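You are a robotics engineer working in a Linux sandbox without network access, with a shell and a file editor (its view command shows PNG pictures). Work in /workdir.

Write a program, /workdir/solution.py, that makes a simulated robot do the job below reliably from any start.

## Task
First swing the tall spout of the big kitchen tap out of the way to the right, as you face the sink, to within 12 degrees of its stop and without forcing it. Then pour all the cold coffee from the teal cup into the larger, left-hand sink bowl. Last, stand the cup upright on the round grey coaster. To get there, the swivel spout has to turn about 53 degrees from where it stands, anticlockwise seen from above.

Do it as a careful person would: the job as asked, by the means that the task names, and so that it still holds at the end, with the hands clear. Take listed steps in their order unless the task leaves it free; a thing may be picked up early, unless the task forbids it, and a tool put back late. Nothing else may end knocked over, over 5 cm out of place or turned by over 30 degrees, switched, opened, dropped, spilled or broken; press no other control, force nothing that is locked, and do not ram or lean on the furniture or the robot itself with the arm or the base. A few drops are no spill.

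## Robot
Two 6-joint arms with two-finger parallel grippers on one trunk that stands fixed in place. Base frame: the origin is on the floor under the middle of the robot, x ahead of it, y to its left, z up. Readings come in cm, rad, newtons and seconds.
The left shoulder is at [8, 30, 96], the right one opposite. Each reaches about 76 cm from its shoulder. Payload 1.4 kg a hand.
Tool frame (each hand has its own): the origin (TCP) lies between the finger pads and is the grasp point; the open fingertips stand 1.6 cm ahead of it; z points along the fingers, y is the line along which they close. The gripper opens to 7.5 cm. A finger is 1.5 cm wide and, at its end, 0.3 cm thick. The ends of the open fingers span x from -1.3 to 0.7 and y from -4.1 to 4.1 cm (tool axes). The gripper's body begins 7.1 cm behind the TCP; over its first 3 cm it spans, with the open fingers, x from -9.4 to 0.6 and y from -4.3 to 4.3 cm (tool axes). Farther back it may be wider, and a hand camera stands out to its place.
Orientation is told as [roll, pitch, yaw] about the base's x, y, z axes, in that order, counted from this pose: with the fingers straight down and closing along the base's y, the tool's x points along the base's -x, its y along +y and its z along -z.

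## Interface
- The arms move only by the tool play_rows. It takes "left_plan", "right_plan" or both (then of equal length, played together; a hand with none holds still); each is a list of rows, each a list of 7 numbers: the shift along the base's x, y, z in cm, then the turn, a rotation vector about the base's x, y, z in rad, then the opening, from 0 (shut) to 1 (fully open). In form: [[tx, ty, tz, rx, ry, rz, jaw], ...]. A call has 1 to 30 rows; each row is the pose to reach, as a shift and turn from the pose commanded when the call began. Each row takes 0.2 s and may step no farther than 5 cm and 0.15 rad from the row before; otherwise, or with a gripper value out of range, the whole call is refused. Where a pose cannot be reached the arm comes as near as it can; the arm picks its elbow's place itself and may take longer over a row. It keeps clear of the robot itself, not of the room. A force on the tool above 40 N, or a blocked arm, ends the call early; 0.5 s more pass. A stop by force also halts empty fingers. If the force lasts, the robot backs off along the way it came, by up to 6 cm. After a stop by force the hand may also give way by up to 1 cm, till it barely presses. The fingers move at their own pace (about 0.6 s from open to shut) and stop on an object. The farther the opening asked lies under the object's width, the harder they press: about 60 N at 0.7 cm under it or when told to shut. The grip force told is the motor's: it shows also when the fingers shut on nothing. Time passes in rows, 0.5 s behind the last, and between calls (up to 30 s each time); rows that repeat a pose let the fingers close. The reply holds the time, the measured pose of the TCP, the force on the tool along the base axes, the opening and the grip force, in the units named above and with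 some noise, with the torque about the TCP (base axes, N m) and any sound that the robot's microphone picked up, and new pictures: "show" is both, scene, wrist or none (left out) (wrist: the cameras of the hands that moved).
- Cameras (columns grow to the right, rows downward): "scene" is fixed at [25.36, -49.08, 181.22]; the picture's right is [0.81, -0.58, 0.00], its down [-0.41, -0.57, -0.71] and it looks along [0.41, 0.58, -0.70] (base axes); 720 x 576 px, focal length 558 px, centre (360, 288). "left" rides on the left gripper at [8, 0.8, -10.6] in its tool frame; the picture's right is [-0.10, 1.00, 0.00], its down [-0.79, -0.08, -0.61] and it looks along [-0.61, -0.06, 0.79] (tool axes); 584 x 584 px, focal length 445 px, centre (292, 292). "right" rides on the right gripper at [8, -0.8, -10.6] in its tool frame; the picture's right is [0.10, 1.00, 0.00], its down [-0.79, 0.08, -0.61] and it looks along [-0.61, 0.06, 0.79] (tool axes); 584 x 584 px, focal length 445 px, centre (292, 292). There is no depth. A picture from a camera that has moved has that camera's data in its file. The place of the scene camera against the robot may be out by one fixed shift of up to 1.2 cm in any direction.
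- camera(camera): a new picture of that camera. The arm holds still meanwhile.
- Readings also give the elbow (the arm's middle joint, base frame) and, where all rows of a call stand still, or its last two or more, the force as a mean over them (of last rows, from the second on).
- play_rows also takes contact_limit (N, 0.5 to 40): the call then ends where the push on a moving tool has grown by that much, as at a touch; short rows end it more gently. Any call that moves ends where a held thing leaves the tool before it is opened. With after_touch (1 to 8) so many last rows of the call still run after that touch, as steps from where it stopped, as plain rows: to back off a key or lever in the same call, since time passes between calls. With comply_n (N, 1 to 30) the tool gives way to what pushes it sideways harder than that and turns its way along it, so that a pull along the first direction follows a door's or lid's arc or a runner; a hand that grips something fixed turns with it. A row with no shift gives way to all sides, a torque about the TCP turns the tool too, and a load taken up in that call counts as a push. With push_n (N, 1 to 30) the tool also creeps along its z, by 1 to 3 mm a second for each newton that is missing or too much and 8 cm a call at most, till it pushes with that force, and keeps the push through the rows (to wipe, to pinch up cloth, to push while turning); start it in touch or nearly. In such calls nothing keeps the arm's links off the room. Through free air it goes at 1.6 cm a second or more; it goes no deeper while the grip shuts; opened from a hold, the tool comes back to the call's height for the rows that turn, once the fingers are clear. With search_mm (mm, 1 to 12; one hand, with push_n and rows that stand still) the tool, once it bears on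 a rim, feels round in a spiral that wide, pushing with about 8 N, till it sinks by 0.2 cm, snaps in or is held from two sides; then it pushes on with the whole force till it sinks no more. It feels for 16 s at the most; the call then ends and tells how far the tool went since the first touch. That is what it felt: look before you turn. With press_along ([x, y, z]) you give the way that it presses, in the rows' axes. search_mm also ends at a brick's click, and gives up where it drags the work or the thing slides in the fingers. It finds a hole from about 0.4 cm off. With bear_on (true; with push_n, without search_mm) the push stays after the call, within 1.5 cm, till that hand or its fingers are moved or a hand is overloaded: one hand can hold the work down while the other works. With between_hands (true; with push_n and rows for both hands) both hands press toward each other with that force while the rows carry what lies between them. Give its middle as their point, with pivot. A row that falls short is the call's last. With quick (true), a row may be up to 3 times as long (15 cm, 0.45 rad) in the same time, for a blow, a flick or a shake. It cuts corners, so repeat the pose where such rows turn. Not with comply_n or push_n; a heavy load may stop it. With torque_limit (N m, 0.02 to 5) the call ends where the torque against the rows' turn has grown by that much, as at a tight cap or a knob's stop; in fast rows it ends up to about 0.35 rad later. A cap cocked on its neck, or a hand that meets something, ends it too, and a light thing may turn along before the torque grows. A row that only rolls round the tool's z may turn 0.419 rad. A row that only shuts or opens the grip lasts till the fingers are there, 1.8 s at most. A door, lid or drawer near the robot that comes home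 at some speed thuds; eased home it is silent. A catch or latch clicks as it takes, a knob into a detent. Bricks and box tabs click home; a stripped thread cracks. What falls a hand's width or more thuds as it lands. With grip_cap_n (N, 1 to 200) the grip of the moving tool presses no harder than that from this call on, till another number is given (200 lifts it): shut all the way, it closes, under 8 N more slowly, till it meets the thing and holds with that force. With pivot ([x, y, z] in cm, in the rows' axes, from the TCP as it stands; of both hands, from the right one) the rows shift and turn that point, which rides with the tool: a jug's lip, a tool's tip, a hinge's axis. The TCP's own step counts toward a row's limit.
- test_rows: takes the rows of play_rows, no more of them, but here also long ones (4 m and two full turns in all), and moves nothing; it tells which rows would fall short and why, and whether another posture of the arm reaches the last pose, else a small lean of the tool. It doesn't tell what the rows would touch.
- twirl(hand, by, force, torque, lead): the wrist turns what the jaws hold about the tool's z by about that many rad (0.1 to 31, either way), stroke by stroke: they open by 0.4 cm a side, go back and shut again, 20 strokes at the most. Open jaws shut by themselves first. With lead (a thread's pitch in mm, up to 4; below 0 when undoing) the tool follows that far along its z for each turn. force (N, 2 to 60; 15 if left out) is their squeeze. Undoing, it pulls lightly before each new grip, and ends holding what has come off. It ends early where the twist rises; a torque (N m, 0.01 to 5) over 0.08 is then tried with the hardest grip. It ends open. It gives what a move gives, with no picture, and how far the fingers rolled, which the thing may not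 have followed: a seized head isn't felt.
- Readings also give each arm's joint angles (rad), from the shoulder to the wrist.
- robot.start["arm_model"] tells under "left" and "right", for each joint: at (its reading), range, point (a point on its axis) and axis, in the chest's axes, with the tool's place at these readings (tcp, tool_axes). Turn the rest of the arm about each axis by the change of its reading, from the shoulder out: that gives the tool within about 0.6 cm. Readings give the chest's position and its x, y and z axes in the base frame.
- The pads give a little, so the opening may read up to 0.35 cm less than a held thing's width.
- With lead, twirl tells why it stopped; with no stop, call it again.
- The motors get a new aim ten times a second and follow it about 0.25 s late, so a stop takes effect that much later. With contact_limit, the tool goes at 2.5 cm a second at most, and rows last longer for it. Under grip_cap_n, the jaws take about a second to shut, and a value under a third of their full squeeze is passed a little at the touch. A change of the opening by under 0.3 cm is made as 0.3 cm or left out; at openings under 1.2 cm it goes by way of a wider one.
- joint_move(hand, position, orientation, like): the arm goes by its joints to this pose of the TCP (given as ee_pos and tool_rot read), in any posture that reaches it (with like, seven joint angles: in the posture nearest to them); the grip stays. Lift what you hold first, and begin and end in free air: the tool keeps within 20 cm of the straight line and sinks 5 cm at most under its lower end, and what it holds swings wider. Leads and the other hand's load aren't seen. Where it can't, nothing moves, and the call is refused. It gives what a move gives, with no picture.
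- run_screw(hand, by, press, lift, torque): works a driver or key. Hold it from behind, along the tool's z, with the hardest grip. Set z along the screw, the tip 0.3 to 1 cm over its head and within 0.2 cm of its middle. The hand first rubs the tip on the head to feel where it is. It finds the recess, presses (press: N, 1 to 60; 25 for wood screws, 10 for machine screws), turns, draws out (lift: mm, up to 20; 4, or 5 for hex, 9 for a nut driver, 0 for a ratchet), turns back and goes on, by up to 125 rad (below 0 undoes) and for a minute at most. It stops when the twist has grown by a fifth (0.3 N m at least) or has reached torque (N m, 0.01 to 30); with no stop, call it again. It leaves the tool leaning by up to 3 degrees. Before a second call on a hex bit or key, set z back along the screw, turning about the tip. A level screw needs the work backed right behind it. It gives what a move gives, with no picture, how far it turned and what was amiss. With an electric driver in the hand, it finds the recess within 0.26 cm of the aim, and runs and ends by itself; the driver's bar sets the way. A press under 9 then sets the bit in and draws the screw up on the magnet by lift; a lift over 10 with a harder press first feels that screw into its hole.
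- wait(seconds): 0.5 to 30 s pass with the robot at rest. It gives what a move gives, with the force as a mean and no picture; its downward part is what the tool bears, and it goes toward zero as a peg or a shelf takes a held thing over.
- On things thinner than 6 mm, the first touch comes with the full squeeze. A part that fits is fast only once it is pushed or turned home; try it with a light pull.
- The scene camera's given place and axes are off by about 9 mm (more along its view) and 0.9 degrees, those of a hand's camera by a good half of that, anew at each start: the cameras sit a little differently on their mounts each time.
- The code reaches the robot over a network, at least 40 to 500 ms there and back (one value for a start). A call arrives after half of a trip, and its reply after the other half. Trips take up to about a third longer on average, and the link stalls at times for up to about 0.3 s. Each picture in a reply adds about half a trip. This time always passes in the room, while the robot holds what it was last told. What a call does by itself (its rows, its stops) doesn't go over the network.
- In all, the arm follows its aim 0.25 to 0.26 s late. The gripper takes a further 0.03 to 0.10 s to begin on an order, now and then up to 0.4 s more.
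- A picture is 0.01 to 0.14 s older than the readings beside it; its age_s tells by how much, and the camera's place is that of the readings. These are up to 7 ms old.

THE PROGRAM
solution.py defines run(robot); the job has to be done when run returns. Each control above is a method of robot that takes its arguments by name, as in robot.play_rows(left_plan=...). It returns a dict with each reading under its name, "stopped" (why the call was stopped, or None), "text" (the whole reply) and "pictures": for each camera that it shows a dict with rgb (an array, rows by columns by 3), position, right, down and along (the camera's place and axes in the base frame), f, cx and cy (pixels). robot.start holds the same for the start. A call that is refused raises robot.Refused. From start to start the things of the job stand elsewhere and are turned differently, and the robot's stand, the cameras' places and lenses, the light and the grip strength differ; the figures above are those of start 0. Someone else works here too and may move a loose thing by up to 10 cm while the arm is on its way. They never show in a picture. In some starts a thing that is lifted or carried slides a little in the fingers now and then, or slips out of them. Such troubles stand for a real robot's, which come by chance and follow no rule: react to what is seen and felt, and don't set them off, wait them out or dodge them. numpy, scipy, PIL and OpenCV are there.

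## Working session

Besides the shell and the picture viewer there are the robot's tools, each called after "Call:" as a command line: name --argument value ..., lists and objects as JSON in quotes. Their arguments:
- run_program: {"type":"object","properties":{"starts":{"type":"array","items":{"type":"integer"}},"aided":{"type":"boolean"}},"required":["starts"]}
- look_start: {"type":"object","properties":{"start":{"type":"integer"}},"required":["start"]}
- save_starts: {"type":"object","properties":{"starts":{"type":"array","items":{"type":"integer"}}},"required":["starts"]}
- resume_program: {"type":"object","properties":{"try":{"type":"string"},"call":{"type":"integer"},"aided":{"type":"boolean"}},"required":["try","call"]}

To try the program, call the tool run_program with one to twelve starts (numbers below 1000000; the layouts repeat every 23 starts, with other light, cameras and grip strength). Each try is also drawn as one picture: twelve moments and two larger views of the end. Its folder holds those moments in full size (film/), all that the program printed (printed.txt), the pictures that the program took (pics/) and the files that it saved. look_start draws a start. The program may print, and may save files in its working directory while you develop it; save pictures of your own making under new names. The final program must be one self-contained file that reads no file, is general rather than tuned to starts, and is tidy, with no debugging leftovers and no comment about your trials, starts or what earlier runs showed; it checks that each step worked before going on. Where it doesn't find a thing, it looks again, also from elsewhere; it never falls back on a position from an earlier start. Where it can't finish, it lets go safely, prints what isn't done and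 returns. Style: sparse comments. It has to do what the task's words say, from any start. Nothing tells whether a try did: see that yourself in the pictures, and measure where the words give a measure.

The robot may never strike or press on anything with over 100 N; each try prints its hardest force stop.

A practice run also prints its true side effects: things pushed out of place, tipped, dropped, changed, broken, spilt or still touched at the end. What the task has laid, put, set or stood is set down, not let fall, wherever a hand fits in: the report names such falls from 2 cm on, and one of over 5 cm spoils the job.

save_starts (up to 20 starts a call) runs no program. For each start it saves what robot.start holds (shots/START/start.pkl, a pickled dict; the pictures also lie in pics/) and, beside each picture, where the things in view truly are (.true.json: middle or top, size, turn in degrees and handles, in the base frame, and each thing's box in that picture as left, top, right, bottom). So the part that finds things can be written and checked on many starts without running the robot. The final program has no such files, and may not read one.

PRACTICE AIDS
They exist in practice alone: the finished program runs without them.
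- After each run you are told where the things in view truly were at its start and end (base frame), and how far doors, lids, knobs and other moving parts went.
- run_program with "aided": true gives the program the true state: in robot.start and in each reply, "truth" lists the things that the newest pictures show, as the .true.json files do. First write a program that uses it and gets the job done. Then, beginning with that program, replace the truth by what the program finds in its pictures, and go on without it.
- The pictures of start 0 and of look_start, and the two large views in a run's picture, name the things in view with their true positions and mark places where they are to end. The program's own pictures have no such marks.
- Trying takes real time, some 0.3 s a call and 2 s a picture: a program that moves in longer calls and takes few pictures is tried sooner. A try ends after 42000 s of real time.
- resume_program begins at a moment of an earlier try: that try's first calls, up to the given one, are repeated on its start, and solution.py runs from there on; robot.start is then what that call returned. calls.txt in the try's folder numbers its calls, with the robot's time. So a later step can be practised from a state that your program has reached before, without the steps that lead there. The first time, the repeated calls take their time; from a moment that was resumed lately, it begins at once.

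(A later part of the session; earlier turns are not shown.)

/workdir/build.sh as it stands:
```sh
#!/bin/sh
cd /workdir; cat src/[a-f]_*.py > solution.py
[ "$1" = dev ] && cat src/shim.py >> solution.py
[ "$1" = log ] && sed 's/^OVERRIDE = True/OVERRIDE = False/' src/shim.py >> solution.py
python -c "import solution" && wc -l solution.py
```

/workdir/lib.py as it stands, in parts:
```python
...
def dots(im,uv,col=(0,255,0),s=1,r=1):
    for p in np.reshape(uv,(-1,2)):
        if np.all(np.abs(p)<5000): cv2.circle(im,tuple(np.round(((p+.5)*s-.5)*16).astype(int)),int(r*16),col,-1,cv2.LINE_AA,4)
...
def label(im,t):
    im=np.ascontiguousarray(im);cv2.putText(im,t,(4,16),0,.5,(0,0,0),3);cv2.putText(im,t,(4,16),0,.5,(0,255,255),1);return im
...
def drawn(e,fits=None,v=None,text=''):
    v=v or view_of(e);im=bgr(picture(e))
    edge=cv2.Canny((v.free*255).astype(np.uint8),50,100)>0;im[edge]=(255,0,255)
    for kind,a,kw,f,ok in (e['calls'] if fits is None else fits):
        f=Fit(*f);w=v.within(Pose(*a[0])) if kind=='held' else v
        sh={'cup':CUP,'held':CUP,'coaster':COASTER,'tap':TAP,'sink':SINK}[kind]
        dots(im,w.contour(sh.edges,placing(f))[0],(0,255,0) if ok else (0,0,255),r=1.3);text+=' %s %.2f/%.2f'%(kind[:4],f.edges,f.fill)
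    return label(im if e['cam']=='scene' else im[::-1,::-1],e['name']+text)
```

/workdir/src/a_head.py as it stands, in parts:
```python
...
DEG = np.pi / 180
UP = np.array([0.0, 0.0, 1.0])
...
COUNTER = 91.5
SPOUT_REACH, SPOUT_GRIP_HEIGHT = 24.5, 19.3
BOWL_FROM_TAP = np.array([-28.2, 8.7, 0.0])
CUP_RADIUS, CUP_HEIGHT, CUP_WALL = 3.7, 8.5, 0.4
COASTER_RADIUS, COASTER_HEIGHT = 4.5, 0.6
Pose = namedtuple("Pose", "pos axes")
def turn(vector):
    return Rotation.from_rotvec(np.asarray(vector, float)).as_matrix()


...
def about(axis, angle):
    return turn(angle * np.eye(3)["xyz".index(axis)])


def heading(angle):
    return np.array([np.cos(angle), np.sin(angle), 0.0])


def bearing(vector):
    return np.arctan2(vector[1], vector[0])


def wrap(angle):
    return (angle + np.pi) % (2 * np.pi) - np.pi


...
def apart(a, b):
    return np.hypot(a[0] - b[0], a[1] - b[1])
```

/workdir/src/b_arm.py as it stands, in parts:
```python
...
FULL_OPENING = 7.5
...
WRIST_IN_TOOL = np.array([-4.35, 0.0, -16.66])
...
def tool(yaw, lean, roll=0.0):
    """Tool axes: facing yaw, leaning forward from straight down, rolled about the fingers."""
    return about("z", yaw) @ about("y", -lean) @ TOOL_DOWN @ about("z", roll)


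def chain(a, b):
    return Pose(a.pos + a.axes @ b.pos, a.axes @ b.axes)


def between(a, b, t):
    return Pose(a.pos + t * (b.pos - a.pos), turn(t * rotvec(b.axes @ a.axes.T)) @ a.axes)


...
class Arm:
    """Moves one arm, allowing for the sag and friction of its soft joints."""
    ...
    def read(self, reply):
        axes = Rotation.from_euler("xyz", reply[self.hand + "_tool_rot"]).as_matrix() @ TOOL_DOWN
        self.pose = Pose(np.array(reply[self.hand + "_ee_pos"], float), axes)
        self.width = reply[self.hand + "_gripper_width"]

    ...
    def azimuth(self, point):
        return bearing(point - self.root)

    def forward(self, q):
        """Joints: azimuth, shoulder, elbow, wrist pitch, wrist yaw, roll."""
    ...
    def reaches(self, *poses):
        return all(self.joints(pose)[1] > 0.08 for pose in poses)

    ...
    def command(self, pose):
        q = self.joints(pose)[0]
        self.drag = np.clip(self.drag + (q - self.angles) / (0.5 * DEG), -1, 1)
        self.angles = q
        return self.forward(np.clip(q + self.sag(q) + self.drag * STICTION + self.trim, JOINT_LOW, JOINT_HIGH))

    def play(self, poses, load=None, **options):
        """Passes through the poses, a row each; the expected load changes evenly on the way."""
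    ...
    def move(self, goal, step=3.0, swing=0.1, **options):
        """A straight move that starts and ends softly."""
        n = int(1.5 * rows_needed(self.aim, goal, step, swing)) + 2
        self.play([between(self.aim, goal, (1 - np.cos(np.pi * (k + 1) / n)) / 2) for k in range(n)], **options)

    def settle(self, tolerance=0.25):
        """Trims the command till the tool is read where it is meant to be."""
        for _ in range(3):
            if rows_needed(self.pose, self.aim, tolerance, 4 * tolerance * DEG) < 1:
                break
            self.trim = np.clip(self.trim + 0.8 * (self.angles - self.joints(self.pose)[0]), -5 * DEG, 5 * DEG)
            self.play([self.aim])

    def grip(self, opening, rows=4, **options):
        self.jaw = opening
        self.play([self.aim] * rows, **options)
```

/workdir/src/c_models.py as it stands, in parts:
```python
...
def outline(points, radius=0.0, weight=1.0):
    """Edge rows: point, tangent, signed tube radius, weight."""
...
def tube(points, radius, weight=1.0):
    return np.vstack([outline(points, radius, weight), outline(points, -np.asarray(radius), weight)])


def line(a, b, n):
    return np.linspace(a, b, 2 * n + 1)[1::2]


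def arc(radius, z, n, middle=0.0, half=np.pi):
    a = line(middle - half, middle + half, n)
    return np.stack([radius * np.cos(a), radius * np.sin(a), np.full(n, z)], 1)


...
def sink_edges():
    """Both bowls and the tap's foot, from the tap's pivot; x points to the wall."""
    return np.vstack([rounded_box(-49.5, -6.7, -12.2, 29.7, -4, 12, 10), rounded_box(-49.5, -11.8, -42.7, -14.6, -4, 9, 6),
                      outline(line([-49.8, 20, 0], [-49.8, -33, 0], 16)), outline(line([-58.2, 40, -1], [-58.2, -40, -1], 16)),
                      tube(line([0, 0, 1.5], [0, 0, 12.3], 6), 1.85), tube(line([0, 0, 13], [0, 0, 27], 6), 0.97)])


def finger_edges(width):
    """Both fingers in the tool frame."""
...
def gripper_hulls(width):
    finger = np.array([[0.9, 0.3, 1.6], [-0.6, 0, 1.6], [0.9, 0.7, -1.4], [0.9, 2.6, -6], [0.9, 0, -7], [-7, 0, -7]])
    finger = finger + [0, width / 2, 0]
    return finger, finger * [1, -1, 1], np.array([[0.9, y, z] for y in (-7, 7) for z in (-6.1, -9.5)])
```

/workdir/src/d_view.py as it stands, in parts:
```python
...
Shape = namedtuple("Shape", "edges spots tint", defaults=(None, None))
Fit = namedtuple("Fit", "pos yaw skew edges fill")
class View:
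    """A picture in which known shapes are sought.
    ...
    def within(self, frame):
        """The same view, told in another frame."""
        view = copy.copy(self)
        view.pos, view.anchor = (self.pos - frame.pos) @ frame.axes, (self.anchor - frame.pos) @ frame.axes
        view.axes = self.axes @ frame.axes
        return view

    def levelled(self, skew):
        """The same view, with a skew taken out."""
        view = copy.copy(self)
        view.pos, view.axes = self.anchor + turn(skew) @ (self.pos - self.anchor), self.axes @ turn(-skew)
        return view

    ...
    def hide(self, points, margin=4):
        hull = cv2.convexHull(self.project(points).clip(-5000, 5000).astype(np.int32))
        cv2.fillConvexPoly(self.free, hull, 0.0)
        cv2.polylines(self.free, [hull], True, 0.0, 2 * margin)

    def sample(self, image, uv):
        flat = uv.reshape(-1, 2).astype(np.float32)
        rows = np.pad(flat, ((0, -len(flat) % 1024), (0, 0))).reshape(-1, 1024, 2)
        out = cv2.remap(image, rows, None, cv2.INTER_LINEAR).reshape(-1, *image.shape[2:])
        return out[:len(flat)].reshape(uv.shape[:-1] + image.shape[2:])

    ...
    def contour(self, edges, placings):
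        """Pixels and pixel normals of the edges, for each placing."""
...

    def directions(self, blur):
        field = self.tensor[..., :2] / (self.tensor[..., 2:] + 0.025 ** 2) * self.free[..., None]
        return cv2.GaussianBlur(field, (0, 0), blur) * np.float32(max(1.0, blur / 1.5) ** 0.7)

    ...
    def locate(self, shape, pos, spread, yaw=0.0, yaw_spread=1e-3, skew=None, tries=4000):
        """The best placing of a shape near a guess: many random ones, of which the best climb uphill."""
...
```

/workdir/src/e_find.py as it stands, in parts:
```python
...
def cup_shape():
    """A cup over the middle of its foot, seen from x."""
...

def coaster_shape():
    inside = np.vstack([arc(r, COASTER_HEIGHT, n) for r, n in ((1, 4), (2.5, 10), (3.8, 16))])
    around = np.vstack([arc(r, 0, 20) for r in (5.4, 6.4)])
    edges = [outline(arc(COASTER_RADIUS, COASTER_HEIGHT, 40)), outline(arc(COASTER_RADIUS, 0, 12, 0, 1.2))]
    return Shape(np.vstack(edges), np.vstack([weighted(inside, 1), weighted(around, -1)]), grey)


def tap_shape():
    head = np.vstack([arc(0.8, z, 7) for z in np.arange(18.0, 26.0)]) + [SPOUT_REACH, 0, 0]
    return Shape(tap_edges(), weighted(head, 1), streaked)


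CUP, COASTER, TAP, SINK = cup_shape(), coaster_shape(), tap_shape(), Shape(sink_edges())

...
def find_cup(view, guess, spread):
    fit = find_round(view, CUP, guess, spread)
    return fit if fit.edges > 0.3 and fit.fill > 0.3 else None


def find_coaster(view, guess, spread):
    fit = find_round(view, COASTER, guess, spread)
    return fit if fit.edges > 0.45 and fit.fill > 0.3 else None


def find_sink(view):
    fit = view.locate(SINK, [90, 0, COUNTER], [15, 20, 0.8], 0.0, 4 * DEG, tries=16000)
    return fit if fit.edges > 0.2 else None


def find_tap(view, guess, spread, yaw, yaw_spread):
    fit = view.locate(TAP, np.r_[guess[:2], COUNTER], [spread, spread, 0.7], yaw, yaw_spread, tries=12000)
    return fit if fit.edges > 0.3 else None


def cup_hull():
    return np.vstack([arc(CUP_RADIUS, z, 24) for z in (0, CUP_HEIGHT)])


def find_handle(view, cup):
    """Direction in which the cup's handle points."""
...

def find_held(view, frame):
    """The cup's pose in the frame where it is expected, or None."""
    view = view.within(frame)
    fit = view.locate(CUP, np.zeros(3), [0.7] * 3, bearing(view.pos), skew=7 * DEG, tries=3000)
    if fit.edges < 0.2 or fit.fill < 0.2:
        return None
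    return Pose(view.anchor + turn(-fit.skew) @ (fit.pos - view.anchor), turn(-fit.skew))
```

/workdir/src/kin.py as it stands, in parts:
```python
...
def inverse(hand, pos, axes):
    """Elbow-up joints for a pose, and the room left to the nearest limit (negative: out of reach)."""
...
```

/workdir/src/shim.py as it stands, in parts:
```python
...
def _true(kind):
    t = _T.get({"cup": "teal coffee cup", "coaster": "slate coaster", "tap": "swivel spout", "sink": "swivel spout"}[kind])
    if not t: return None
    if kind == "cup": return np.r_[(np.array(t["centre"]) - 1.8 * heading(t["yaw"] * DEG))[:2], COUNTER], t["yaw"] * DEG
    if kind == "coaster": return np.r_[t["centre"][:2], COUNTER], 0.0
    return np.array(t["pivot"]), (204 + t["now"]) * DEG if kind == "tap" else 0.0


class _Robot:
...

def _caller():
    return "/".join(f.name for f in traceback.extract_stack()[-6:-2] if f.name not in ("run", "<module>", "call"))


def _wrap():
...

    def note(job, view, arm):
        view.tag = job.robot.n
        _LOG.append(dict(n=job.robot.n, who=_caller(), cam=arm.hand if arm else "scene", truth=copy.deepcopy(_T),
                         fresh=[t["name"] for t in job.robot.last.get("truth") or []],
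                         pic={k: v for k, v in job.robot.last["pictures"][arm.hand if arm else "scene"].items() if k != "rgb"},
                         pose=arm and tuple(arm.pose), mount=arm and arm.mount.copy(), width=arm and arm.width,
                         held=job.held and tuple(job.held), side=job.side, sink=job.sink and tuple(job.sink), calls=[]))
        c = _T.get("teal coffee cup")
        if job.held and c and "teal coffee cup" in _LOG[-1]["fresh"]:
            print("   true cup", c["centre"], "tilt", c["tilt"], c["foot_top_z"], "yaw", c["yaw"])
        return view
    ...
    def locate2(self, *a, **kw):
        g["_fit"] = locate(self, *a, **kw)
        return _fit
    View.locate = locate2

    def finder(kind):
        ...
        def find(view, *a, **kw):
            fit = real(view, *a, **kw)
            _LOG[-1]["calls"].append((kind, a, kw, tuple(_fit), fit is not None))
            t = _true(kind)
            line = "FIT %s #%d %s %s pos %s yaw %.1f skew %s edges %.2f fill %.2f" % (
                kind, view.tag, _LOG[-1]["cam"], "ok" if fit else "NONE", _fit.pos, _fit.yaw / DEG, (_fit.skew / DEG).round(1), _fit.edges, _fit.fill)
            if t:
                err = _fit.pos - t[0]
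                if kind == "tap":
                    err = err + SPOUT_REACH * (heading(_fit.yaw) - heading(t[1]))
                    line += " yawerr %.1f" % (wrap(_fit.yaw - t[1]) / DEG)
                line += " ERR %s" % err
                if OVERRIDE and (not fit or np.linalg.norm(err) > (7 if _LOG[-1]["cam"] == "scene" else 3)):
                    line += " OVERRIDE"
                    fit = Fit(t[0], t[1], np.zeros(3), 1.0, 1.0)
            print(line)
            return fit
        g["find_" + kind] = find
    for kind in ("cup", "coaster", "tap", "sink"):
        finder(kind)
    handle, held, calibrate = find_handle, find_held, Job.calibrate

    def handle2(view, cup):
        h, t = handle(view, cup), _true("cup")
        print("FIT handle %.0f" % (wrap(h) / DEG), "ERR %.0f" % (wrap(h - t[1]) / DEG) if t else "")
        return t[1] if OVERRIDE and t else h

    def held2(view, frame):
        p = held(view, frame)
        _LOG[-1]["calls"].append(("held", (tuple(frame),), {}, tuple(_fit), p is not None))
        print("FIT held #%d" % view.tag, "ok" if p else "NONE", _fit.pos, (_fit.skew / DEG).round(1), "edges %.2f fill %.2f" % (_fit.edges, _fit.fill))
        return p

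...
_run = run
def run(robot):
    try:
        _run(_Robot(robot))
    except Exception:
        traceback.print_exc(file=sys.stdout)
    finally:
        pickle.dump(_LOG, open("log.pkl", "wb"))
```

```bash
cd /workdir && cp -r src old/src_v1 && python - <<'E'
import re
def sub(f,a,b):
    s=open(f).read(); assert s.count(a)==1,(f,a,s.count(a)); open(f,'w').write(s.replace(a,b))
sub('src/b_arm.py','''        self.angles = q
        return self.forward(np.clip''','''        self.trim = self.trim * np.exp(-np.abs(q - self.angles).max() / (20 * DEG))
        self.angles = q
        return self.forward(np.clip''')
sub('src/b_arm.py','''    def settle(self, tolerance=0.25):
        """Trims the command till the tool is read where it is meant to be."""''','''    def settle(self, tolerance=0.3):
        """Trims the command till the tool is read where it is meant to be; the trim fades as the arm moves on."""''')
sub('src/d_view.py','''    def directions(self, blur):''','''    def in_sight(self, shape, pos, yaw):
        """The part of a shape that this view would show at a place."""
        placing = np.r_[pos, yaw, 0, 0, 0][None]
        free = cv2.erode(self.free, np.ones((9, 9), np.uint8), borderValue=0)
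        edges = self.sample(free, self.contour(shape.edges, placing)[0][0]) > 0.5
        spots = self.sample(free, self.spots(shape.spots, placing)[0]) > 0.5
        return Shape(shape.edges[edges], shape.spots[spots], shape.tint) if min(edges.sum(), spots.sum()) > 8 else None

    def directions(self, blur):''')
sub('src/e_find.py','''def coaster_shape():''','''def near_cup_shape():
    """A cup seen from beside its rim, as it is when in the fingers."""
    return cup_shape()._replace(edges=np.vstack([
        outline(arc(CUP_RADIUS - 0.05, CUP_HEIGHT - 0.05, 20, 0, 1.1)), outline(arc(CUP_RADIUS - 0.25, 0.1, 20, 0, 1.1)),
        tube(line([0, 0, 0.8], [0, 0, CUP_HEIGHT - 0.3], 14), CUP_RADIUS)]))


def coaster_shape():''')
sub('src/e_find.py','''CUP, COASTER, TAP, SINK = cup_shape(), coaster_shape(), tap_shape(), Shape(sink_edges())''','''CUP, NEAR_CUP, COASTER = cup_shape(), near_cup_shape(), coaster_shape()
TAP, SINK = tap_shape(), Shape(sink_edges())''')
s=open('src/e_find.py').read()
s=s[:s.index('def find_held')]+'''def find_held(view, frame):
    """How a cup at the fingers lies in the frame where it is expected, or None."""
    view = view.within(frame)
    view.free = np.ones_like(view.free)
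    shape = view.in_sight(NEAR_CUP, np.zeros(3), bearing(view.pos))
    fit = shape and view.locate(shape, np.zeros(3), [0.7] * 3, bearing(view.pos), skew=5 * DEG, tries=3000)
    if not fit or fit.edges < 0.25 or fit.fill < 0.3:
        return None
    return Pose(view.anchor + turn(-fit.skew) @ (fit.pos - view.anchor), turn(-fit.skew))


def find_covered(view, guess):
    """The part of the coaster that shows round the cup."""
    yaw = bearing(view.pos - guess)
    shape = view.in_sight(COASTER, guess, yaw)
    fit = shape and view.locate(shape, guess, [1.2, 1.2, 0.3], yaw, skew=DEG, tries=2000)
    return fit if fit and fit.edges > 0.35 and fit.fill > 0.1 else None
'''
s=s.replace("    return fit if fit.edges > 0.3 else None\n\n\ndef cup_hull","    return fit if fit.edges > 0.35 and fit.fill > 0.35 else None\n\n\ndef cup_hull")
open('src/e_find.py','w').write(s)
sub('src/b_arm.py','''def between(a, b, t):''','''def inverse(a):
    return Pose(-a.pos @ a.axes, a.axes.T)


def shifted(a, shift):
    return Pose(a.pos + shift, a.axes)


def between(a, b, t):''')
E
cat > src/f_job.py <<'E'


# ---------------------------------------------------------------- the job

CAMERA_IN_TOOL, CAMERA_TILT = np.array([8.0, 0.0, -10.6]), 37.7 * DEG
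SWING = 53 * DEG
FULL_WEIGHT, EMPTY_WEIGHT = 3.4, 2.6
RIM_OPENING, SHUT_ON_NOTHING = 4.5, 0.25
RIM = np.array([0.0, 0.0, CUP_HEIGHT])
TURN_SPOUT, POUR, STAND_CUP = "swing the spout aside", "pour the coffee into the big bowl", "stand the cup on the coaster"


class Failed(Exception):
    """A step can't be finished."""


class Slipped(Exception):
    """The cup no longer sits well in the fingers."""


def vantage(arm, target, dip, distance, aside=0.0, below=17 * DEG):
    """A pose from which the hand camera looks down on the target, under the fingertips."""
    yaw = arm.azimuth(target)
    for change in sorted(range(-30, 45, 5), key=abs):
        slope = dip + change * DEG
        eye = target - distance * (np.cos(slope) * heading(yaw + aside) - np.sin(slope) * UP)
        axes = tool(yaw, np.pi / 2 - CAMERA_TILT - slope + below)
        pose = Pose(eye - axes @ CAMERA_IN_TOOL, axes)
        if arm.reaches(pose) and (eye - arm.root) @ heading(yaw) > 11 and slope >= 25 * DEG:
            return pose
    return None


def rim_hold(side, lean):
    """The cup in the tool frame, pinched by its left (1) or right (-1) wall."""
    axes = tool(0.0, lean).T
    return Pose(axes @ [-1.1, -3.2 * side, 1.6 - CUP_HEIGHT], axes)


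def standing(held, foot, yaw):
    """The tool pose that stands a held cup upright on this spot."""
    return chain(Pose(foot, about("z", yaw)), inverse(held))


def backed_out(pose, height):
    """Up and back along the middle of the wedge-shaped fingers."""
    return shifted(pose, height * (UP - 0.55 * heading(bearing(pose.axes[:, 2]))))


def tilt(pose):
    return np.arccos(np.clip(pose.axes[2, 2], -1, 1))


class Job:
    def __init__(self, robot):
        self.robot = robot
        self.left, self.right = Arm(robot, "left"), Arm(robot, "right")
        self.undone = [TURN_SPOUT, POUR, STAND_CUP]
        self.sink = self.cup_at = self.coaster_at = None
        # The cup in the tool frame: as it is carried, as it was last seen, and as it was seen when gripped.
        self.held = self.seen = self.first_seen = None
        self.side = 1

    # Looking

    def scene(self):
        return View(self.robot.camera(camera="scene")["pictures"]["scene"])

    def look(self, arm):
        picture = self.robot.camera(camera=arm.hand)["pictures"][arm.hand]
        view = View(picture, arm.pose.pos, arm.pose.axes @ arm.mount)
        for hull in gripper_hulls(arm.width):
            view.hide(arm.pose.pos + hull @ arm.pose.axes.T)
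        if self.held and arm is self.left:
            self.check_hold(view)
            cup = chain(arm.pose, self.seen)
            view.hide(cup.pos + cup_hull() @ cup.axes.T)
        return view

    def look_at(self, arm, target, *manner):
        pose = vantage(arm, target, *manner)
        if not pose:
            return None
        arm.move(pose)
        return self.look(arm)

    def survey(self, arm, target):
        """Views from the scene camera, then from the hand in several directions."""
        yield self.scene()
        for angle in (0, 25 * DEG, -25 * DEG):
            aim = arm.root + about("z", angle) @ (target - arm.root)
            view = self.look_at(arm, aim, 42 * DEG, 0.85 * apart(aim, arm.root), 0.0, 12 * DEG)
            if view:
                yield view
        self.park(arm)
        yield self.scene()

    def calibrate(self, arm):
        """Finds how the hand camera sits on its mount, from where it shows the fingers."""
        view = self.look(arm).within(arm.pose)
        view.free = np.ones_like(view.free)
        fit = view.locate(Shape(finger_edges(arm.width)), np.zeros(3), [0.5] * 3, skew=0.1 * DEG)
        if fit.edges > 0.45:
            arm.mount = arm.mount - fit.pos

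    def park(self, arm):
        if arm.aim.pos[2] < COUNTER + 10:
            above = np.r_[arm.aim.pos[:2], COUNTER + 10.5]
            rises = [Pose(above, tool(arm.azimuth(above), lean * DEG)) for lean in range(10, 100, 5)]
            arm.move(next(filter(arm.reaches, rises), rises[-1]))
        arm.move(Pose(arm.root + [22, 0, 11], tool(0.0, 20 * DEG)))

    def by_sink(self, x, y, z=0.0):
        return self.sink.pos + self.sink.axes @ [x, y, z]

    # The spout

    def at_spout(self, pivot, angle, back, lean=102 * DEG):
        head = pivot + SPOUT_REACH * heading(angle) + SPOUT_GRIP_HEIGHT * UP
        yaw = self.right.azimuth(head)
        return Pose(head - back * heading(yaw), tool(yaw, lean))

    def inspect_tap(self, pivot, angle, back, spread, angle_spread):
        for farther, lean in ((0, 0), (5, 6), (2, -6)):
            self.right.move(self.at_spout(pivot, angle, back + farther, (83 - 0.8 * back + lean) * DEG))
            tap = find_tap(self.look(self.right), pivot, spread, angle, angle_spread)
            if tap:
                return tap
        return None

    def seek_tap(self):
        for view in self.survey(self.right, np.array([65.0, -10.0, COUNTER])):
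            sink = find_sink(view)
            tap = sink and find_tap(view, sink.pos, 1.5, sink.yaw + np.pi, 25 * DEG)
            tap = tap and self.inspect_tap(tap.pos, tap.yaw, 22, 2.5, 6 * DEG)
            if tap:
                self.sink = Pose(np.r_[(sink.pos[:2] + tap.pos[:2]) / 2, COUNTER], about("z", sink.yaw))
                return tap
        raise Failed("the tap was not found")

    def lead_spout(self, tap, angle):
        """Leads the spout round by its head in a light grip; gives the angle that the hand went, and if it held."""
        arm = self.right
        depths = [d for d in (1.5, 1.0, 0.5) if arm.reaches(self.at_spout(tap.pos, tap.yaw + angle, -d))]
        back = -max(depths, default=0.0)
        asked = turned = 0.0
        try:
            arm.move(self.at_spout(tap.pos, tap.yaw, 7))
            arm.move(self.at_spout(tap.pos, tap.yaw, back), step=1.5)
            arm.settle(0.5)
            origin = arm.pose.pos + back * arm.pose.axes[:, 2]
            arm.grip(0.0, 8, grip_cap_n=10)
            for _ in range(4):
                if arm.width < 1.5 or turned > angle - DEG or asked > angle + 5 * DEG:
                    break
                more = min(angle - turned, 9 * DEG) if asked else 0.9 * angle
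                steps = np.linspace(asked, asked + more, int(more / (2 * DEG)) + 3)[1:]
                arm.play([self.at_spout(tap.pos, tap.yaw + a, back) for a in steps])
                asked += more
                chord = apart(arm.pose.pos + back * arm.pose.axes[:, 2], origin)
                turned = 2 * np.arcsin(chord / (2 * SPOUT_REACH))
            held = arm.width > 1.5
            release = self.at_spout(tap.pos, tap.yaw + turned, back)
        except Stopped:
            held, release = False, arm.aim
        arm.jaw = FULL_OPENING
        arm.play([release] * 5)
        arm.move(shifted(release, -8.5 * heading(bearing(release.axes[:, 2]))), step=1.5)
        return turned, held

    def swing_spout(self):
        tap = self.seek_tap()
        left_over = SWING
        for _ in range(4):
            tap = self.inspect_tap(tap.pos, tap.yaw, 11, 1.2, 3 * DEG) or tap
            turned, held = self.lead_spout(tap, left_over)
            after = self.inspect_tap(tap.pos, tap.yaw + turned, 22, 1.5, 25 * DEG)
            if after and not (held and abs(wrap(after.yaw - tap.yaw - turned)) < 8 * DEG):
                turned = wrap(after.yaw - tap.yaw)
            elif not held:
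                break
            left_over -= turned
            if left_over < 4 * DEG:
                print(f"The spout has been swung by about {(SWING - left_over) / DEG:.0f} degrees.")
                self.undone.remove(TURN_SPOUT)
                self.park(self.right)
                return
            tap = after or tap._replace(yaw=tap.yaw + turned)
        raise Failed("the spout did not turn far enough")

    # Taking the cup

    def follow_cup(self, guess):
        """Looks at the cup from above till it is where it was last seen."""
        for _ in range(3):
            view = self.look_at(self.left, guess + RIM / 2, 50 * DEG, 31)
            cup = view and find_cup(view, guess, 5)
            if not cup or apart(cup.pos, guess) < 5:
                return cup and (cup, view)
            guess = cup.pos
        return None

    def seek_cup(self):
        seen = self.cup_at is not None and self.follow_cup(self.cup_at)
        for view in () if seen else self.survey(self.left, self.by_sink(-42, 43)):
            cup = find_cup(view, self.by_sink(-42, 43), 12)
            seen = cup and self.follow_cup(cup.pos)
            if seen:
                break
        if not seen:
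            raise Failed("the cup was not found standing on the counter")
        self.cup_at = seen[0].pos
        return seen

    def choose_hold(self, cup, handle):
        """Side, lean and yaw of a pinch that keeps the handle away from the fingers and from the lip."""
        options = []
        for side in (1, -1):
            for lean in np.array([50, 55, 60, 70]) * DEG:
                for offset in np.arange(-30, 31, 5) * DEG:
                    yaw = self.left.azimuth(cup.pos) + offset
                    grasp = standing(rim_hold(side, lean), cup.pos, yaw)
                    gap = abs(wrap(handle - yaw - side * np.pi / 2))
                    if gap > 55 * DEG and self.left.reaches(grasp, shifted(grasp, 4 * UP)):
                        cost = abs(offset) + 4 * lean + 2 * max(0, gap - 150 * DEG) + 0.5 * max(0, 80 * DEG - gap)
                        options.append((cost, side, lean, yaw))
        if not options:
            raise Failed("the cup is out of reach")
        return min(options)[1:]

    def pinch(self, held, grasp):
        """Brings the fingers down round the cup's wall and shuts them, if the cup is seen there."""
        arm = self.left
        arm.move(backed_out(grasp, 4))
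        arm.settle()
        arm.move(grasp, step=1.0)
        for _ in range(2):
            offset = find_held(self.look(arm), chain(arm.pose, held))
            miss = offset.pos + offset.axes @ RIM - RIM if offset else None
            if miss is None or np.linalg.norm(miss) > 2.5:
                return False
            if abs(miss[2]) < 0.4:
                break
            arm.move(shifted(arm.aim, miss[2] * UP), step=1.0)
        arm.grip(0.0)
        if not SHUT_ON_NOTHING < arm.width < 2.0:
            arm.grip(RIM_OPENING)
            return False
        self.held = chain(held, Pose(miss * UP, np.eye(3)))
        self.seen, self.first_seen = chain(held, offset), None
        arm.load_at = self.held.pos + 4 * self.held.axes[:, 2]
        return True

    def pick_cup(self):
        arm = self.left
        for _ in range(5):
            arm.jaw = RIM_OPENING
            cup, view = self.seek_cup()
            self.side, lean, yaw = self.choose_hold(cup, find_handle(view, cup))
            held = rim_hold(self.side, lean)
            arm.move(backed_out(standing(held, cup.pos, yaw), 5.5))
            near = find_cup(self.look(arm), cup.pos, 2)
            if not near or apart(near.pos, cup.pos) > 2.5:
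                continue
            grasp = standing(held, near.pos, yaw)
            if self.pinch(held, Pose(grasp.pos, turn(-(cup.skew + near.skew) * [0.5, 0.5, 0]) @ grasp.axes)):
                self.look(arm)
                arm.play([arm.aim] * 3, load=FULL_WEIGHT if POUR in self.undone else EMPTY_WEIGHT)
                arm.move(backed_out(arm.aim, 3), step=0.8)
                self.look(arm)
                return
            arm.move(backed_out(arm.aim, 6), step=1.5)
        raise Failed("the cup could not be gripped")

    def check_hold(self, view):
        """Follows how the cup sits in the fingers."""
        arm = self.left
        change = arm.width > SHUT_ON_NOTHING and find_held(view, chain(arm.pose, self.seen))
        if not change:
            raise Slipped("the cup has slipped")
        if not self.first_seen:
            self.seen = self.first_seen = chain(self.seen, change)
        elif np.linalg.norm(change.pos + change.axes @ RIM - RIM) > 0.6 or tilt(change) > 4 * DEG:
            self.held, self.seen = chain(self.held, change), chain(self.seen, change)
            slide = chain(inverse(self.first_seen), self.seen)
            if tilt(slide) > 15 * DEG or (slide.pos + slide.axes @ RIM)[2] < CUP_HEIGHT - 1.2:
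                raise Slipped("the cup has slid in the fingers")

    # Pouring

    def carry(self, foot, step=1.6):
        yaw = self.left.azimuth(foot) + self.side * 3.2 / apart(foot, self.left.root)
        self.left.move(standing(self.held, foot, yaw), step=step, swing=0.06)

    def tipping(self, stage):
        """Tool pose at a stage of the pour from 0 to 1, with the cup's lip kept over the bowl."""
        arm = self.left
        bowl = self.by_sink(*BOWL_FROM_TAP)
        lean = np.arctan2(-self.held.axes[0, 2], -self.held.axes[2, 2])
        axes = tool(0.0, lean + (100 * DEG - lean) * stage, self.side * 1.92 * stage)
        to_lip = axes @ (self.held.pos + self.held.axes @ [0, -self.side * CUP_RADIUS, CUP_HEIGHT])
        to_wrist = axes @ WRIST_IN_TOOL - to_lip
        for reach in min(np.clip(apart(bowl, arm.root), 58, 65), 57 + 20 * stage) - np.arange(0, 5, 0.25):
            lip = arm.root + reach * heading(arm.azimuth(bowl))
            lip[2] = COUNTER + 11.5 - 3.5 * stage
            swing = about("z", arm.azimuth(lip) + np.arcsin(to_wrist[1] / reach))
            pose = Pose(lip - swing @ to_lip, swing @ axes)
            if arm.reaches(pose):
                break
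        return pose

    def leave_bowl(self):
        stage = tilt(chain(self.left.aim, self.held)) / (110 * DEG)
        if stage > 0.1:
            self.left.play([self.tipping(s) for s in np.linspace(min(stage, 1), 0, 24)])
        self.carry(self.by_sink(-44, 24, 4))

    def pour(self):
        arm = self.left
        x, y, _ = (chain(arm.aim, self.held).pos - self.sink.pos) @ self.sink.axes
        for y in (y, 24):
            self.carry(self.by_sink(min(x, -41), y, 3))
        arm.move(self.tipping(0), step=1.6, swing=0.06)
        self.look(arm)
        arm.play([self.tipping(s) for s in np.linspace(0, 0.35, 12)])
        arm.play([self.tipping(s) for s in np.linspace(0.35, 1, 28)], load=EMPTY_WEIGHT)
        arm.play([arm.aim] * 12)
        self.look(arm)
        tipped = tilt(chain(arm.pose, self.held))
        if tipped < 98 * DEG:
            raise Slipped("the cup did not tip far enough")
        print(f"The cup has been tipped by about {tipped / DEG:.0f} degrees over the big bowl.")
        self.undone.remove(POUR)
        self.leave_bowl()

    # Setting the cup down

    def follow_coaster(self, guess):
        """Looks past the cup at the coaster till it is where it was last seen."""
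        for aside in (18, 18, 30, 18):
            view = self.look_at(self.left, guess, 42 * DEG, 29, self.side * aside * DEG, 12 * DEG)
            coaster = view and find_coaster(view, guess, 5)
            if not coaster or apart(coaster.pos, guess) < 4:
                return coaster
            guess = coaster.pos
        return None

    def seek_coaster(self):
        coaster = self.coaster_at is not None and self.follow_coaster(self.coaster_at)
        for view in () if coaster else self.survey(self.left, self.by_sink(-47, 43)):
            coaster = find_coaster(view, self.by_sink(-47, 43), 9)
            coaster = coaster and self.follow_coaster(coaster.pos)
            if coaster:
                break
        if not coaster:
            raise Failed("the coaster was not found")
        self.coaster_at = coaster.pos
        return coaster.pos + COASTER_HEIGHT * UP

    def set_down(self, foot):
        """Lowers the cup till its weight no longer draws the hand down, and lets go."""
        arm = self.left
        self.carry(foot + 0.5 * UP, step=0.5)
        for _ in range(5):
            arm.play([arm.aim] * 6, load=0.0)
            sunk = arm.aim.pos[2] - arm.pose.pos[2]
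            if abs(sunk) > 0.2:
                arm.move(shifted(arm.aim, -sunk * UP), step=0.5)
            if arm.aim.pos[2] - arm.pose.pos[2] < 0.3:
                break
        arm.grip(RIM_OPENING)
        self.cup_at, self.held = foot, None
        arm.move(backed_out(arm.aim, 6), step=1.2)

    def stand_cup(self):
        foot = self.seek_coaster()
        self.carry(foot + 3 * UP)
        self.left.settle()
        find_covered(self.look(self.left), self.coaster_at)
        self.set_down(foot)

    def off_coaster(self):
        """How far the standing cup is from the coaster's middle."""
        for dip, aside in ((50, 0), (40, 20), (40, -20)):
            view = self.look_at(self.left, self.cup_at + 2 * UP, dip * DEG, 32, aside * DEG)
            cup = view and find_cup(view, self.cup_at, 3)
            if cup:
                view = view.levelled(cup.skew)
                view.hide(cup.pos + cup_hull(), 2)
                coaster = find_covered(view, cup.pos - COASTER_HEIGHT * UP) or find_coaster(view, cup.pos, 6)
                if coaster:
                    self.cup_at, self.coaster_at = cup.pos, coaster.pos
                    return apart(cup.pos, coaster.pos)
        return np.inf

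    def let_go(self):
        """Frees the left hand; a cup that is still in it is first stood on the counter."""
        arm = self.left
        if self.held and arm.width > SHUT_ON_NOTHING:
            if ((arm.aim.pos - self.sink.pos) @ self.sink.axes)[1] < 24:
                self.leave_bowl()
            self.carry(self.cup_at + 3 * UP)
            self.set_down(self.cup_at)
        else:
            if self.held:
                self.cup_at = np.r_[chain(arm.pose, self.held).pos[:2], COUNTER]
            self.held, arm.load = None, 0.0
            arm.move(shifted(arm.aim, max(0.0, COUNTER + 14 - arm.aim.pos[2]) * UP), step=1.5)

    def pour_and_stand(self):
        coaster = find_coaster(self.scene(), self.by_sink(-47, 43), 9)
        self.coaster_at = coaster and coaster.pos
        for attempt in range(7):
            try:
                self.pick_cup()
                if POUR in self.undone:
                    self.pour()
                self.stand_cup()
                if self.off_coaster() < 1.5 + 0.3 * attempt:
                    print("The cup stands on the coaster.")
                    self.undone.remove(STAND_CUP)
                    return
            except (Slipped, Stopped) as trouble:
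                print(f"Taking the cup anew: {trouble}")
                self.let_go()
        raise Failed("the cup could not be brought onto the coaster")

    def work(self):
        for arm in (self.right, self.left):
            arm.jaw = FULL_OPENING
            self.park(arm)
            self.calibrate(arm)
        self.swing_spout()
        self.pour_and_stand()

    def withdraw(self):
        if self.held:
            self.let_go()
        for arm in (self.left, self.right):
            self.park(arm)


def run(robot):
    job = Job(robot)
    for part in (job.work, job.withdraw):
        try:
            part()
        except (Failed, Slipped, Stopped, robot.Refused) as trouble:
            print(f"Stopped: {trouble}")
    if job.undone:
        print("Not done: " + "; ".join(job.undone) + ".")
E
python - <<'E'
s=open('/workdir/src/shim.py').read()
s=s.replace('''    def note(job, view, arm):
        view.tag = job.robot.n
''','''    def note(job, arm):
''').replace('''        return view
    Job.look = lambda self, arm: note(self, look(self, arm), arm)
    Job.scene = lambda self: note(self, scene(self), None)
''','''    init = View.__init__

    def init2(self, *a, **kw):
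        init(self, *a, **kw)
        f = sys._getframe(1).f_locals
        self.tag = f["self"].robot.n
        note(f["self"], f.get("arm"))
    View.__init__ = init2
''')
s=s.replace('''def _caller():
    return "/".join(f.name for f in traceback.extract_stack()[-6:-2] if f.name not in ("run", "<module>", "call"))''','''def _caller():
    skip = ("run", "<module>", "call", "work", "pour_and_stand", "init2", "note", "play2", "_caller", "look", "look_at", "move")
    return "/".join([f.name for f in traceback.extract_stack() if f.filename == _caller.__code__.co_filename and f.name not in skip][-3:])''')
s=s.replace('''held=job.held and tuple(job.held), side''','''held=job.held and tuple(job.held), seen=job.seen and tuple(job.seen), side''')
s=s.replace('''        g["_fit"] = locate(self, *a, **kw)
''','''        g["_fit"] = locate(self, *a, **kw)
        g["_drawn"] = self.contour(a[0].edges, np.r_[_fit.pos, _fit.yaw, _fit.skew][None])[0][0]
''')
s=s.replace("tuple(_fit), fit is not None))","tuple(_fit), fit is not None, _drawn))").replace("tuple(_fit), p is not None))","tuple(_fit), p is not None, _drawn))")
s=s.replace('''"coaster": "slate coaster", "tap"''','''"coaster": "slate coaster", "covered": "slate coaster", "tap"''').replace('''if kind == "coaster": return''','''if kind in ("coaster", "covered"): return''')
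s=s.replace('''("cup", "coaster", "tap", "sink"):''','''("cup", "coaster", "covered", "tap", "sink"):''')
s=s.replace('''"ok" if p else "NONE", _fit.pos, (_fit''','''"ok" if p else "NONE", "rim", p.pos + p.axes @ RIM - RIM if p else _fit.pos, (_fit''')
s=s.replace('''line += " yawerr %.1f" % (wrap(_fit.yaw - t[1]) / DEG)''','''line += " yawerr %.1f now %.1f" % (wrap(_fit.yaw - t[1]) / DEG, t[1] / DEG - 204)''')
s=s.replace('''    try:
        _run(_Robot(robot))
    except Exception:
        traceback.print_exc(file=sys.stdout)
    finally:
        pickle.dump(_LOG, open("log.pkl", "wb"))''','''    import io, contextlib
    out = io.StringIO()
    with contextlib.redirect_stdout(out):
        try:
            _run(_Robot(robot))
        except Exception:
            traceback.print_exc(file=sys.stdout)
    pickle.dump(_LOG, open("log.pkl", "wb"))
    open("full.txt", "w").write(out.getvalue())
    print("\\n".join(l for l in out.getvalue().split("\\n") if l and (not l.startswith(("  ", "FIT")) or "STOPPED" in l or "File" in l)))''')
open('/workdir/src/shim.py','w').write(s)
s=open('/workdir/lib.py').read()
a=s.index("    for kind,a,kw,f,ok in (e['calls']")
s=s[:a]+'''    for kind,a,kw,f,ok,uv in (e['calls'] if fits is None else fits):
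        f=Fit(*f)
        dots(im,uv,(0,255,0) if ok else (0,0,255),r=1.3);text+=' %s %.2f/%.2f'%(kind[:4],f.edges,f.fill)
    return label(im if e['cam']=='scene' else im[::-1,::-1],e['name']+text)
'''
open('/workdir/lib.py','w').write(s)
E
./build.sh log
```

```text
1134 solution.py
```

Call:
run_program --starts '[1,2]' --aided true

```text
start 1: the program ran to its end; ended at 194 s after 103 calls; force stops 0; side effects: none; picture: runs/008_start1/film.png
truly, at the start (base frame, cm): swivel spout middle [79.0, -13.7, 113.7], turned to -35.0 degrees (shut -49.0, open 21.0); teal coffee cup middle [51.7, 27.9, 95.8], turned -110.0 degrees; sink middle [59.3, -6.6, 77.5], turned -90.0 degrees; slate coaster middle [40.0, 20.4, 91.8], turned 178.0 degrees; blue sponge middle [55.0, -28.7, 88.9]; sink stopper middle [51.0, 2.0, 69.4], turned -90.0 degrees; cutlery drawer middle [54.6, 42.3, 77.7], slid to 0.0 (shut 0.0, open 44.5); fork middle [63.8, 14.8, 102.6], turned -90.0 degrees; tap lever middle [86.5, -27.1, 100.5], turned to 0.0 degrees (shut 0.0, open 48.0); fork middle [65.3, 14.9, 102.5], turned -90.0 degrees; note card middle [84.6, -26.4, 106.6], turned -82.0 degrees; black crock middle [66.8, 48.8, 98.8], turned -90.0 degrees; green bowl middle [65.1, 32.1, 99.6], turned -91.0 degrees; fork middle [62.3, 17.7, 102.4], turned 90.0 degrees
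truly, at the end (base frame, cm): swivel spout middle [81.0, -21.0, 113.7], turned to 16.9 degrees (shut -49.0, open 21.0); teal coffee cup middle [40.5, 18.3, 96.4], turned -115.0 degrees; sink middle [59.3, -6.6, 77.5], turned -90.0 degrees; slate coaster middle [40.1, 20.4, 91.8], turned 179.0 degrees; blue sponge middle [55.0, -28.7, 88.9]; fork middle [62.3, 17.7, 102.4], turned 90.0 degrees; green bowl middle [65.1, 32.1, 99.6], turned -91.0 degrees; fork middle [63.8, 14.8, 102.6], turned -90.0 degrees; red serving spoon middle [66.7, 18.5, 106.4], turned 103.0 degrees; fork middle [65.3, 14.9, 102.5], turned -90.0 degrees; cutlery drawer middle [54.6, 42.3, 77.7], slid to 0.0 (shut 0.0, open 44.5); black crock middle [66.8, 48.8, 98.8], turned -90.0 degrees; red bowl middle [72.9, 30.6, 102.4], turned -94.0 degrees
truly, parts that move: swivel spout turns from -49 (shut) to 21 (open) degrees: -35 at the start, -35 to 16.9 on the way, 16.9 at the end; cutlery drawer slides from 0 (shut) to 445 (open) mm: 0 at the start, 0 to 0 on the way, 0 at the end; tap lever turns from 0 (shut) to 48 (open) degrees: 0 at the start, 0 to 0 on the way, 0 at the end; hand soap pump slides from 0 (shut) to 12 (open) mm: -0 at the start, -0 to -0 on the way, -0 at the end; counter soap pump slides from 0 (shut) to 13 (open) mm: -0 at the start, -0 to -0 on the way, -0 at the end
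The spout has been swung by about 53 degrees.
The cup has been tipped by about 111 degrees over the big bowl.
The cup stands on the coaster.

start 2: the program ran to its end; ended at 125 s after 62 calls; force stops 0; side effects: none; picture: runs/008_start2/film.png
truly, at the start (base frame, cm): swivel spout middle [79.0, -18.7, 113.7], turned to -35.0 degrees (shut -49.0, open 21.0); teal coffee cup middle [52.0, 17.1, 95.8], turned -96.0 degrees; sink middle [59.3, -11.6, 77.5], turned -90.0 degrees; slate coaster middle [39.8, 15.4, 91.8], turned 111.0 degrees; blue sponge middle [55.0, -33.7, 88.9]; sink stopper middle [51.0, -3.0, 69.4], turned -90.0 degrees; fork middle [63.8, 9.8, 102.6], turned -90.0 degrees; fork middle [65.3, 9.9, 102.5], turned -90.0 degrees; fork middle [62.3, 12.7, 102.4], turned 90.0 degrees; cutlery drawer middle [54.6, 37.3, 77.7], slid to 0.0 (shut 0.0, open 44.5); tap lever middle [86.5, -32.1, 100.5], turned to 0.0 degrees (shut 0.0, open 48.0); note card middle [84.6, -31.4, 106.6], turned -82.0 degrees; black crock middle [66.8, 43.8, 98.8], turned -90.0 degrees; red serving spoon middle [66.7, 13.5, 106.4], turned 103.0 degrees
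truly, at the end (base frame, cm): swivel spout middle [81.0, -26.0, 113.7], turned to 16.8 degrees (shut -49.0, open 21.0); teal coffee cup middle [40.4, 13.4, 96.4], turned -71.0 degrees; sink middle [59.3, -11.6, 77.5], turned -90.0 degrees; slate coaster middle [39.8, 15.4, 91.8], turned 111.0 degrees; blue sponge middle [55.0, -33.7, 88.9]; green bowl middle [65.1, 27.1, 99.6], turned -91.0 degrees; fork middle [62.3, 12.7, 102.4], turned 90.0 degrees; cutlery drawer middle [54.6, 37.3, 77.7], slid to 0.0 (shut 0.0, open 44.5); fork middle [63.8, 9.8, 102.6], turned -90.0 degrees; black crock middle [66.8, 43.8, 98.8], turned -90.0 degrees; red serving spoon middle [66.7, 13.5, 106.4], turned 103.0 degrees; fork middle [65.3, 9.9, 102.5], turned -90.0 degrees
truly, parts that move: swivel spout turns from -49 (shut) to 21 (open) degrees: -35 at the start, -35 to 16.8 on the way, 16.8 at the end; cutlery drawer slides from 0 (shut) to 445 (open) mm: 0 at the start, 0 to 0 on the way, 0 at the end; tap lever turns from 0 (shut) to 48 (open) degrees: 0 at the start, 0 to 0 on the way, 0 at the end; hand soap pump slides from 0 (shut) to 12 (open) mm: -0 at the start, -0 to -0 on the way, -0 at the end; counter soap pump slides from 0 (shut) to 13 (open) mm: -0 at the start, -0 to -0 on the way, -0 at the end; filter tap lever turns from 0 (shut) to 50 (open) degrees: -0 at the start, -0 to -0 on the way, -0 at the end
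The spout has been swung by about 53 degrees.
The cup has been tipped by about 111 degrees over the big bowl.
The cup stands on the coaster.
```

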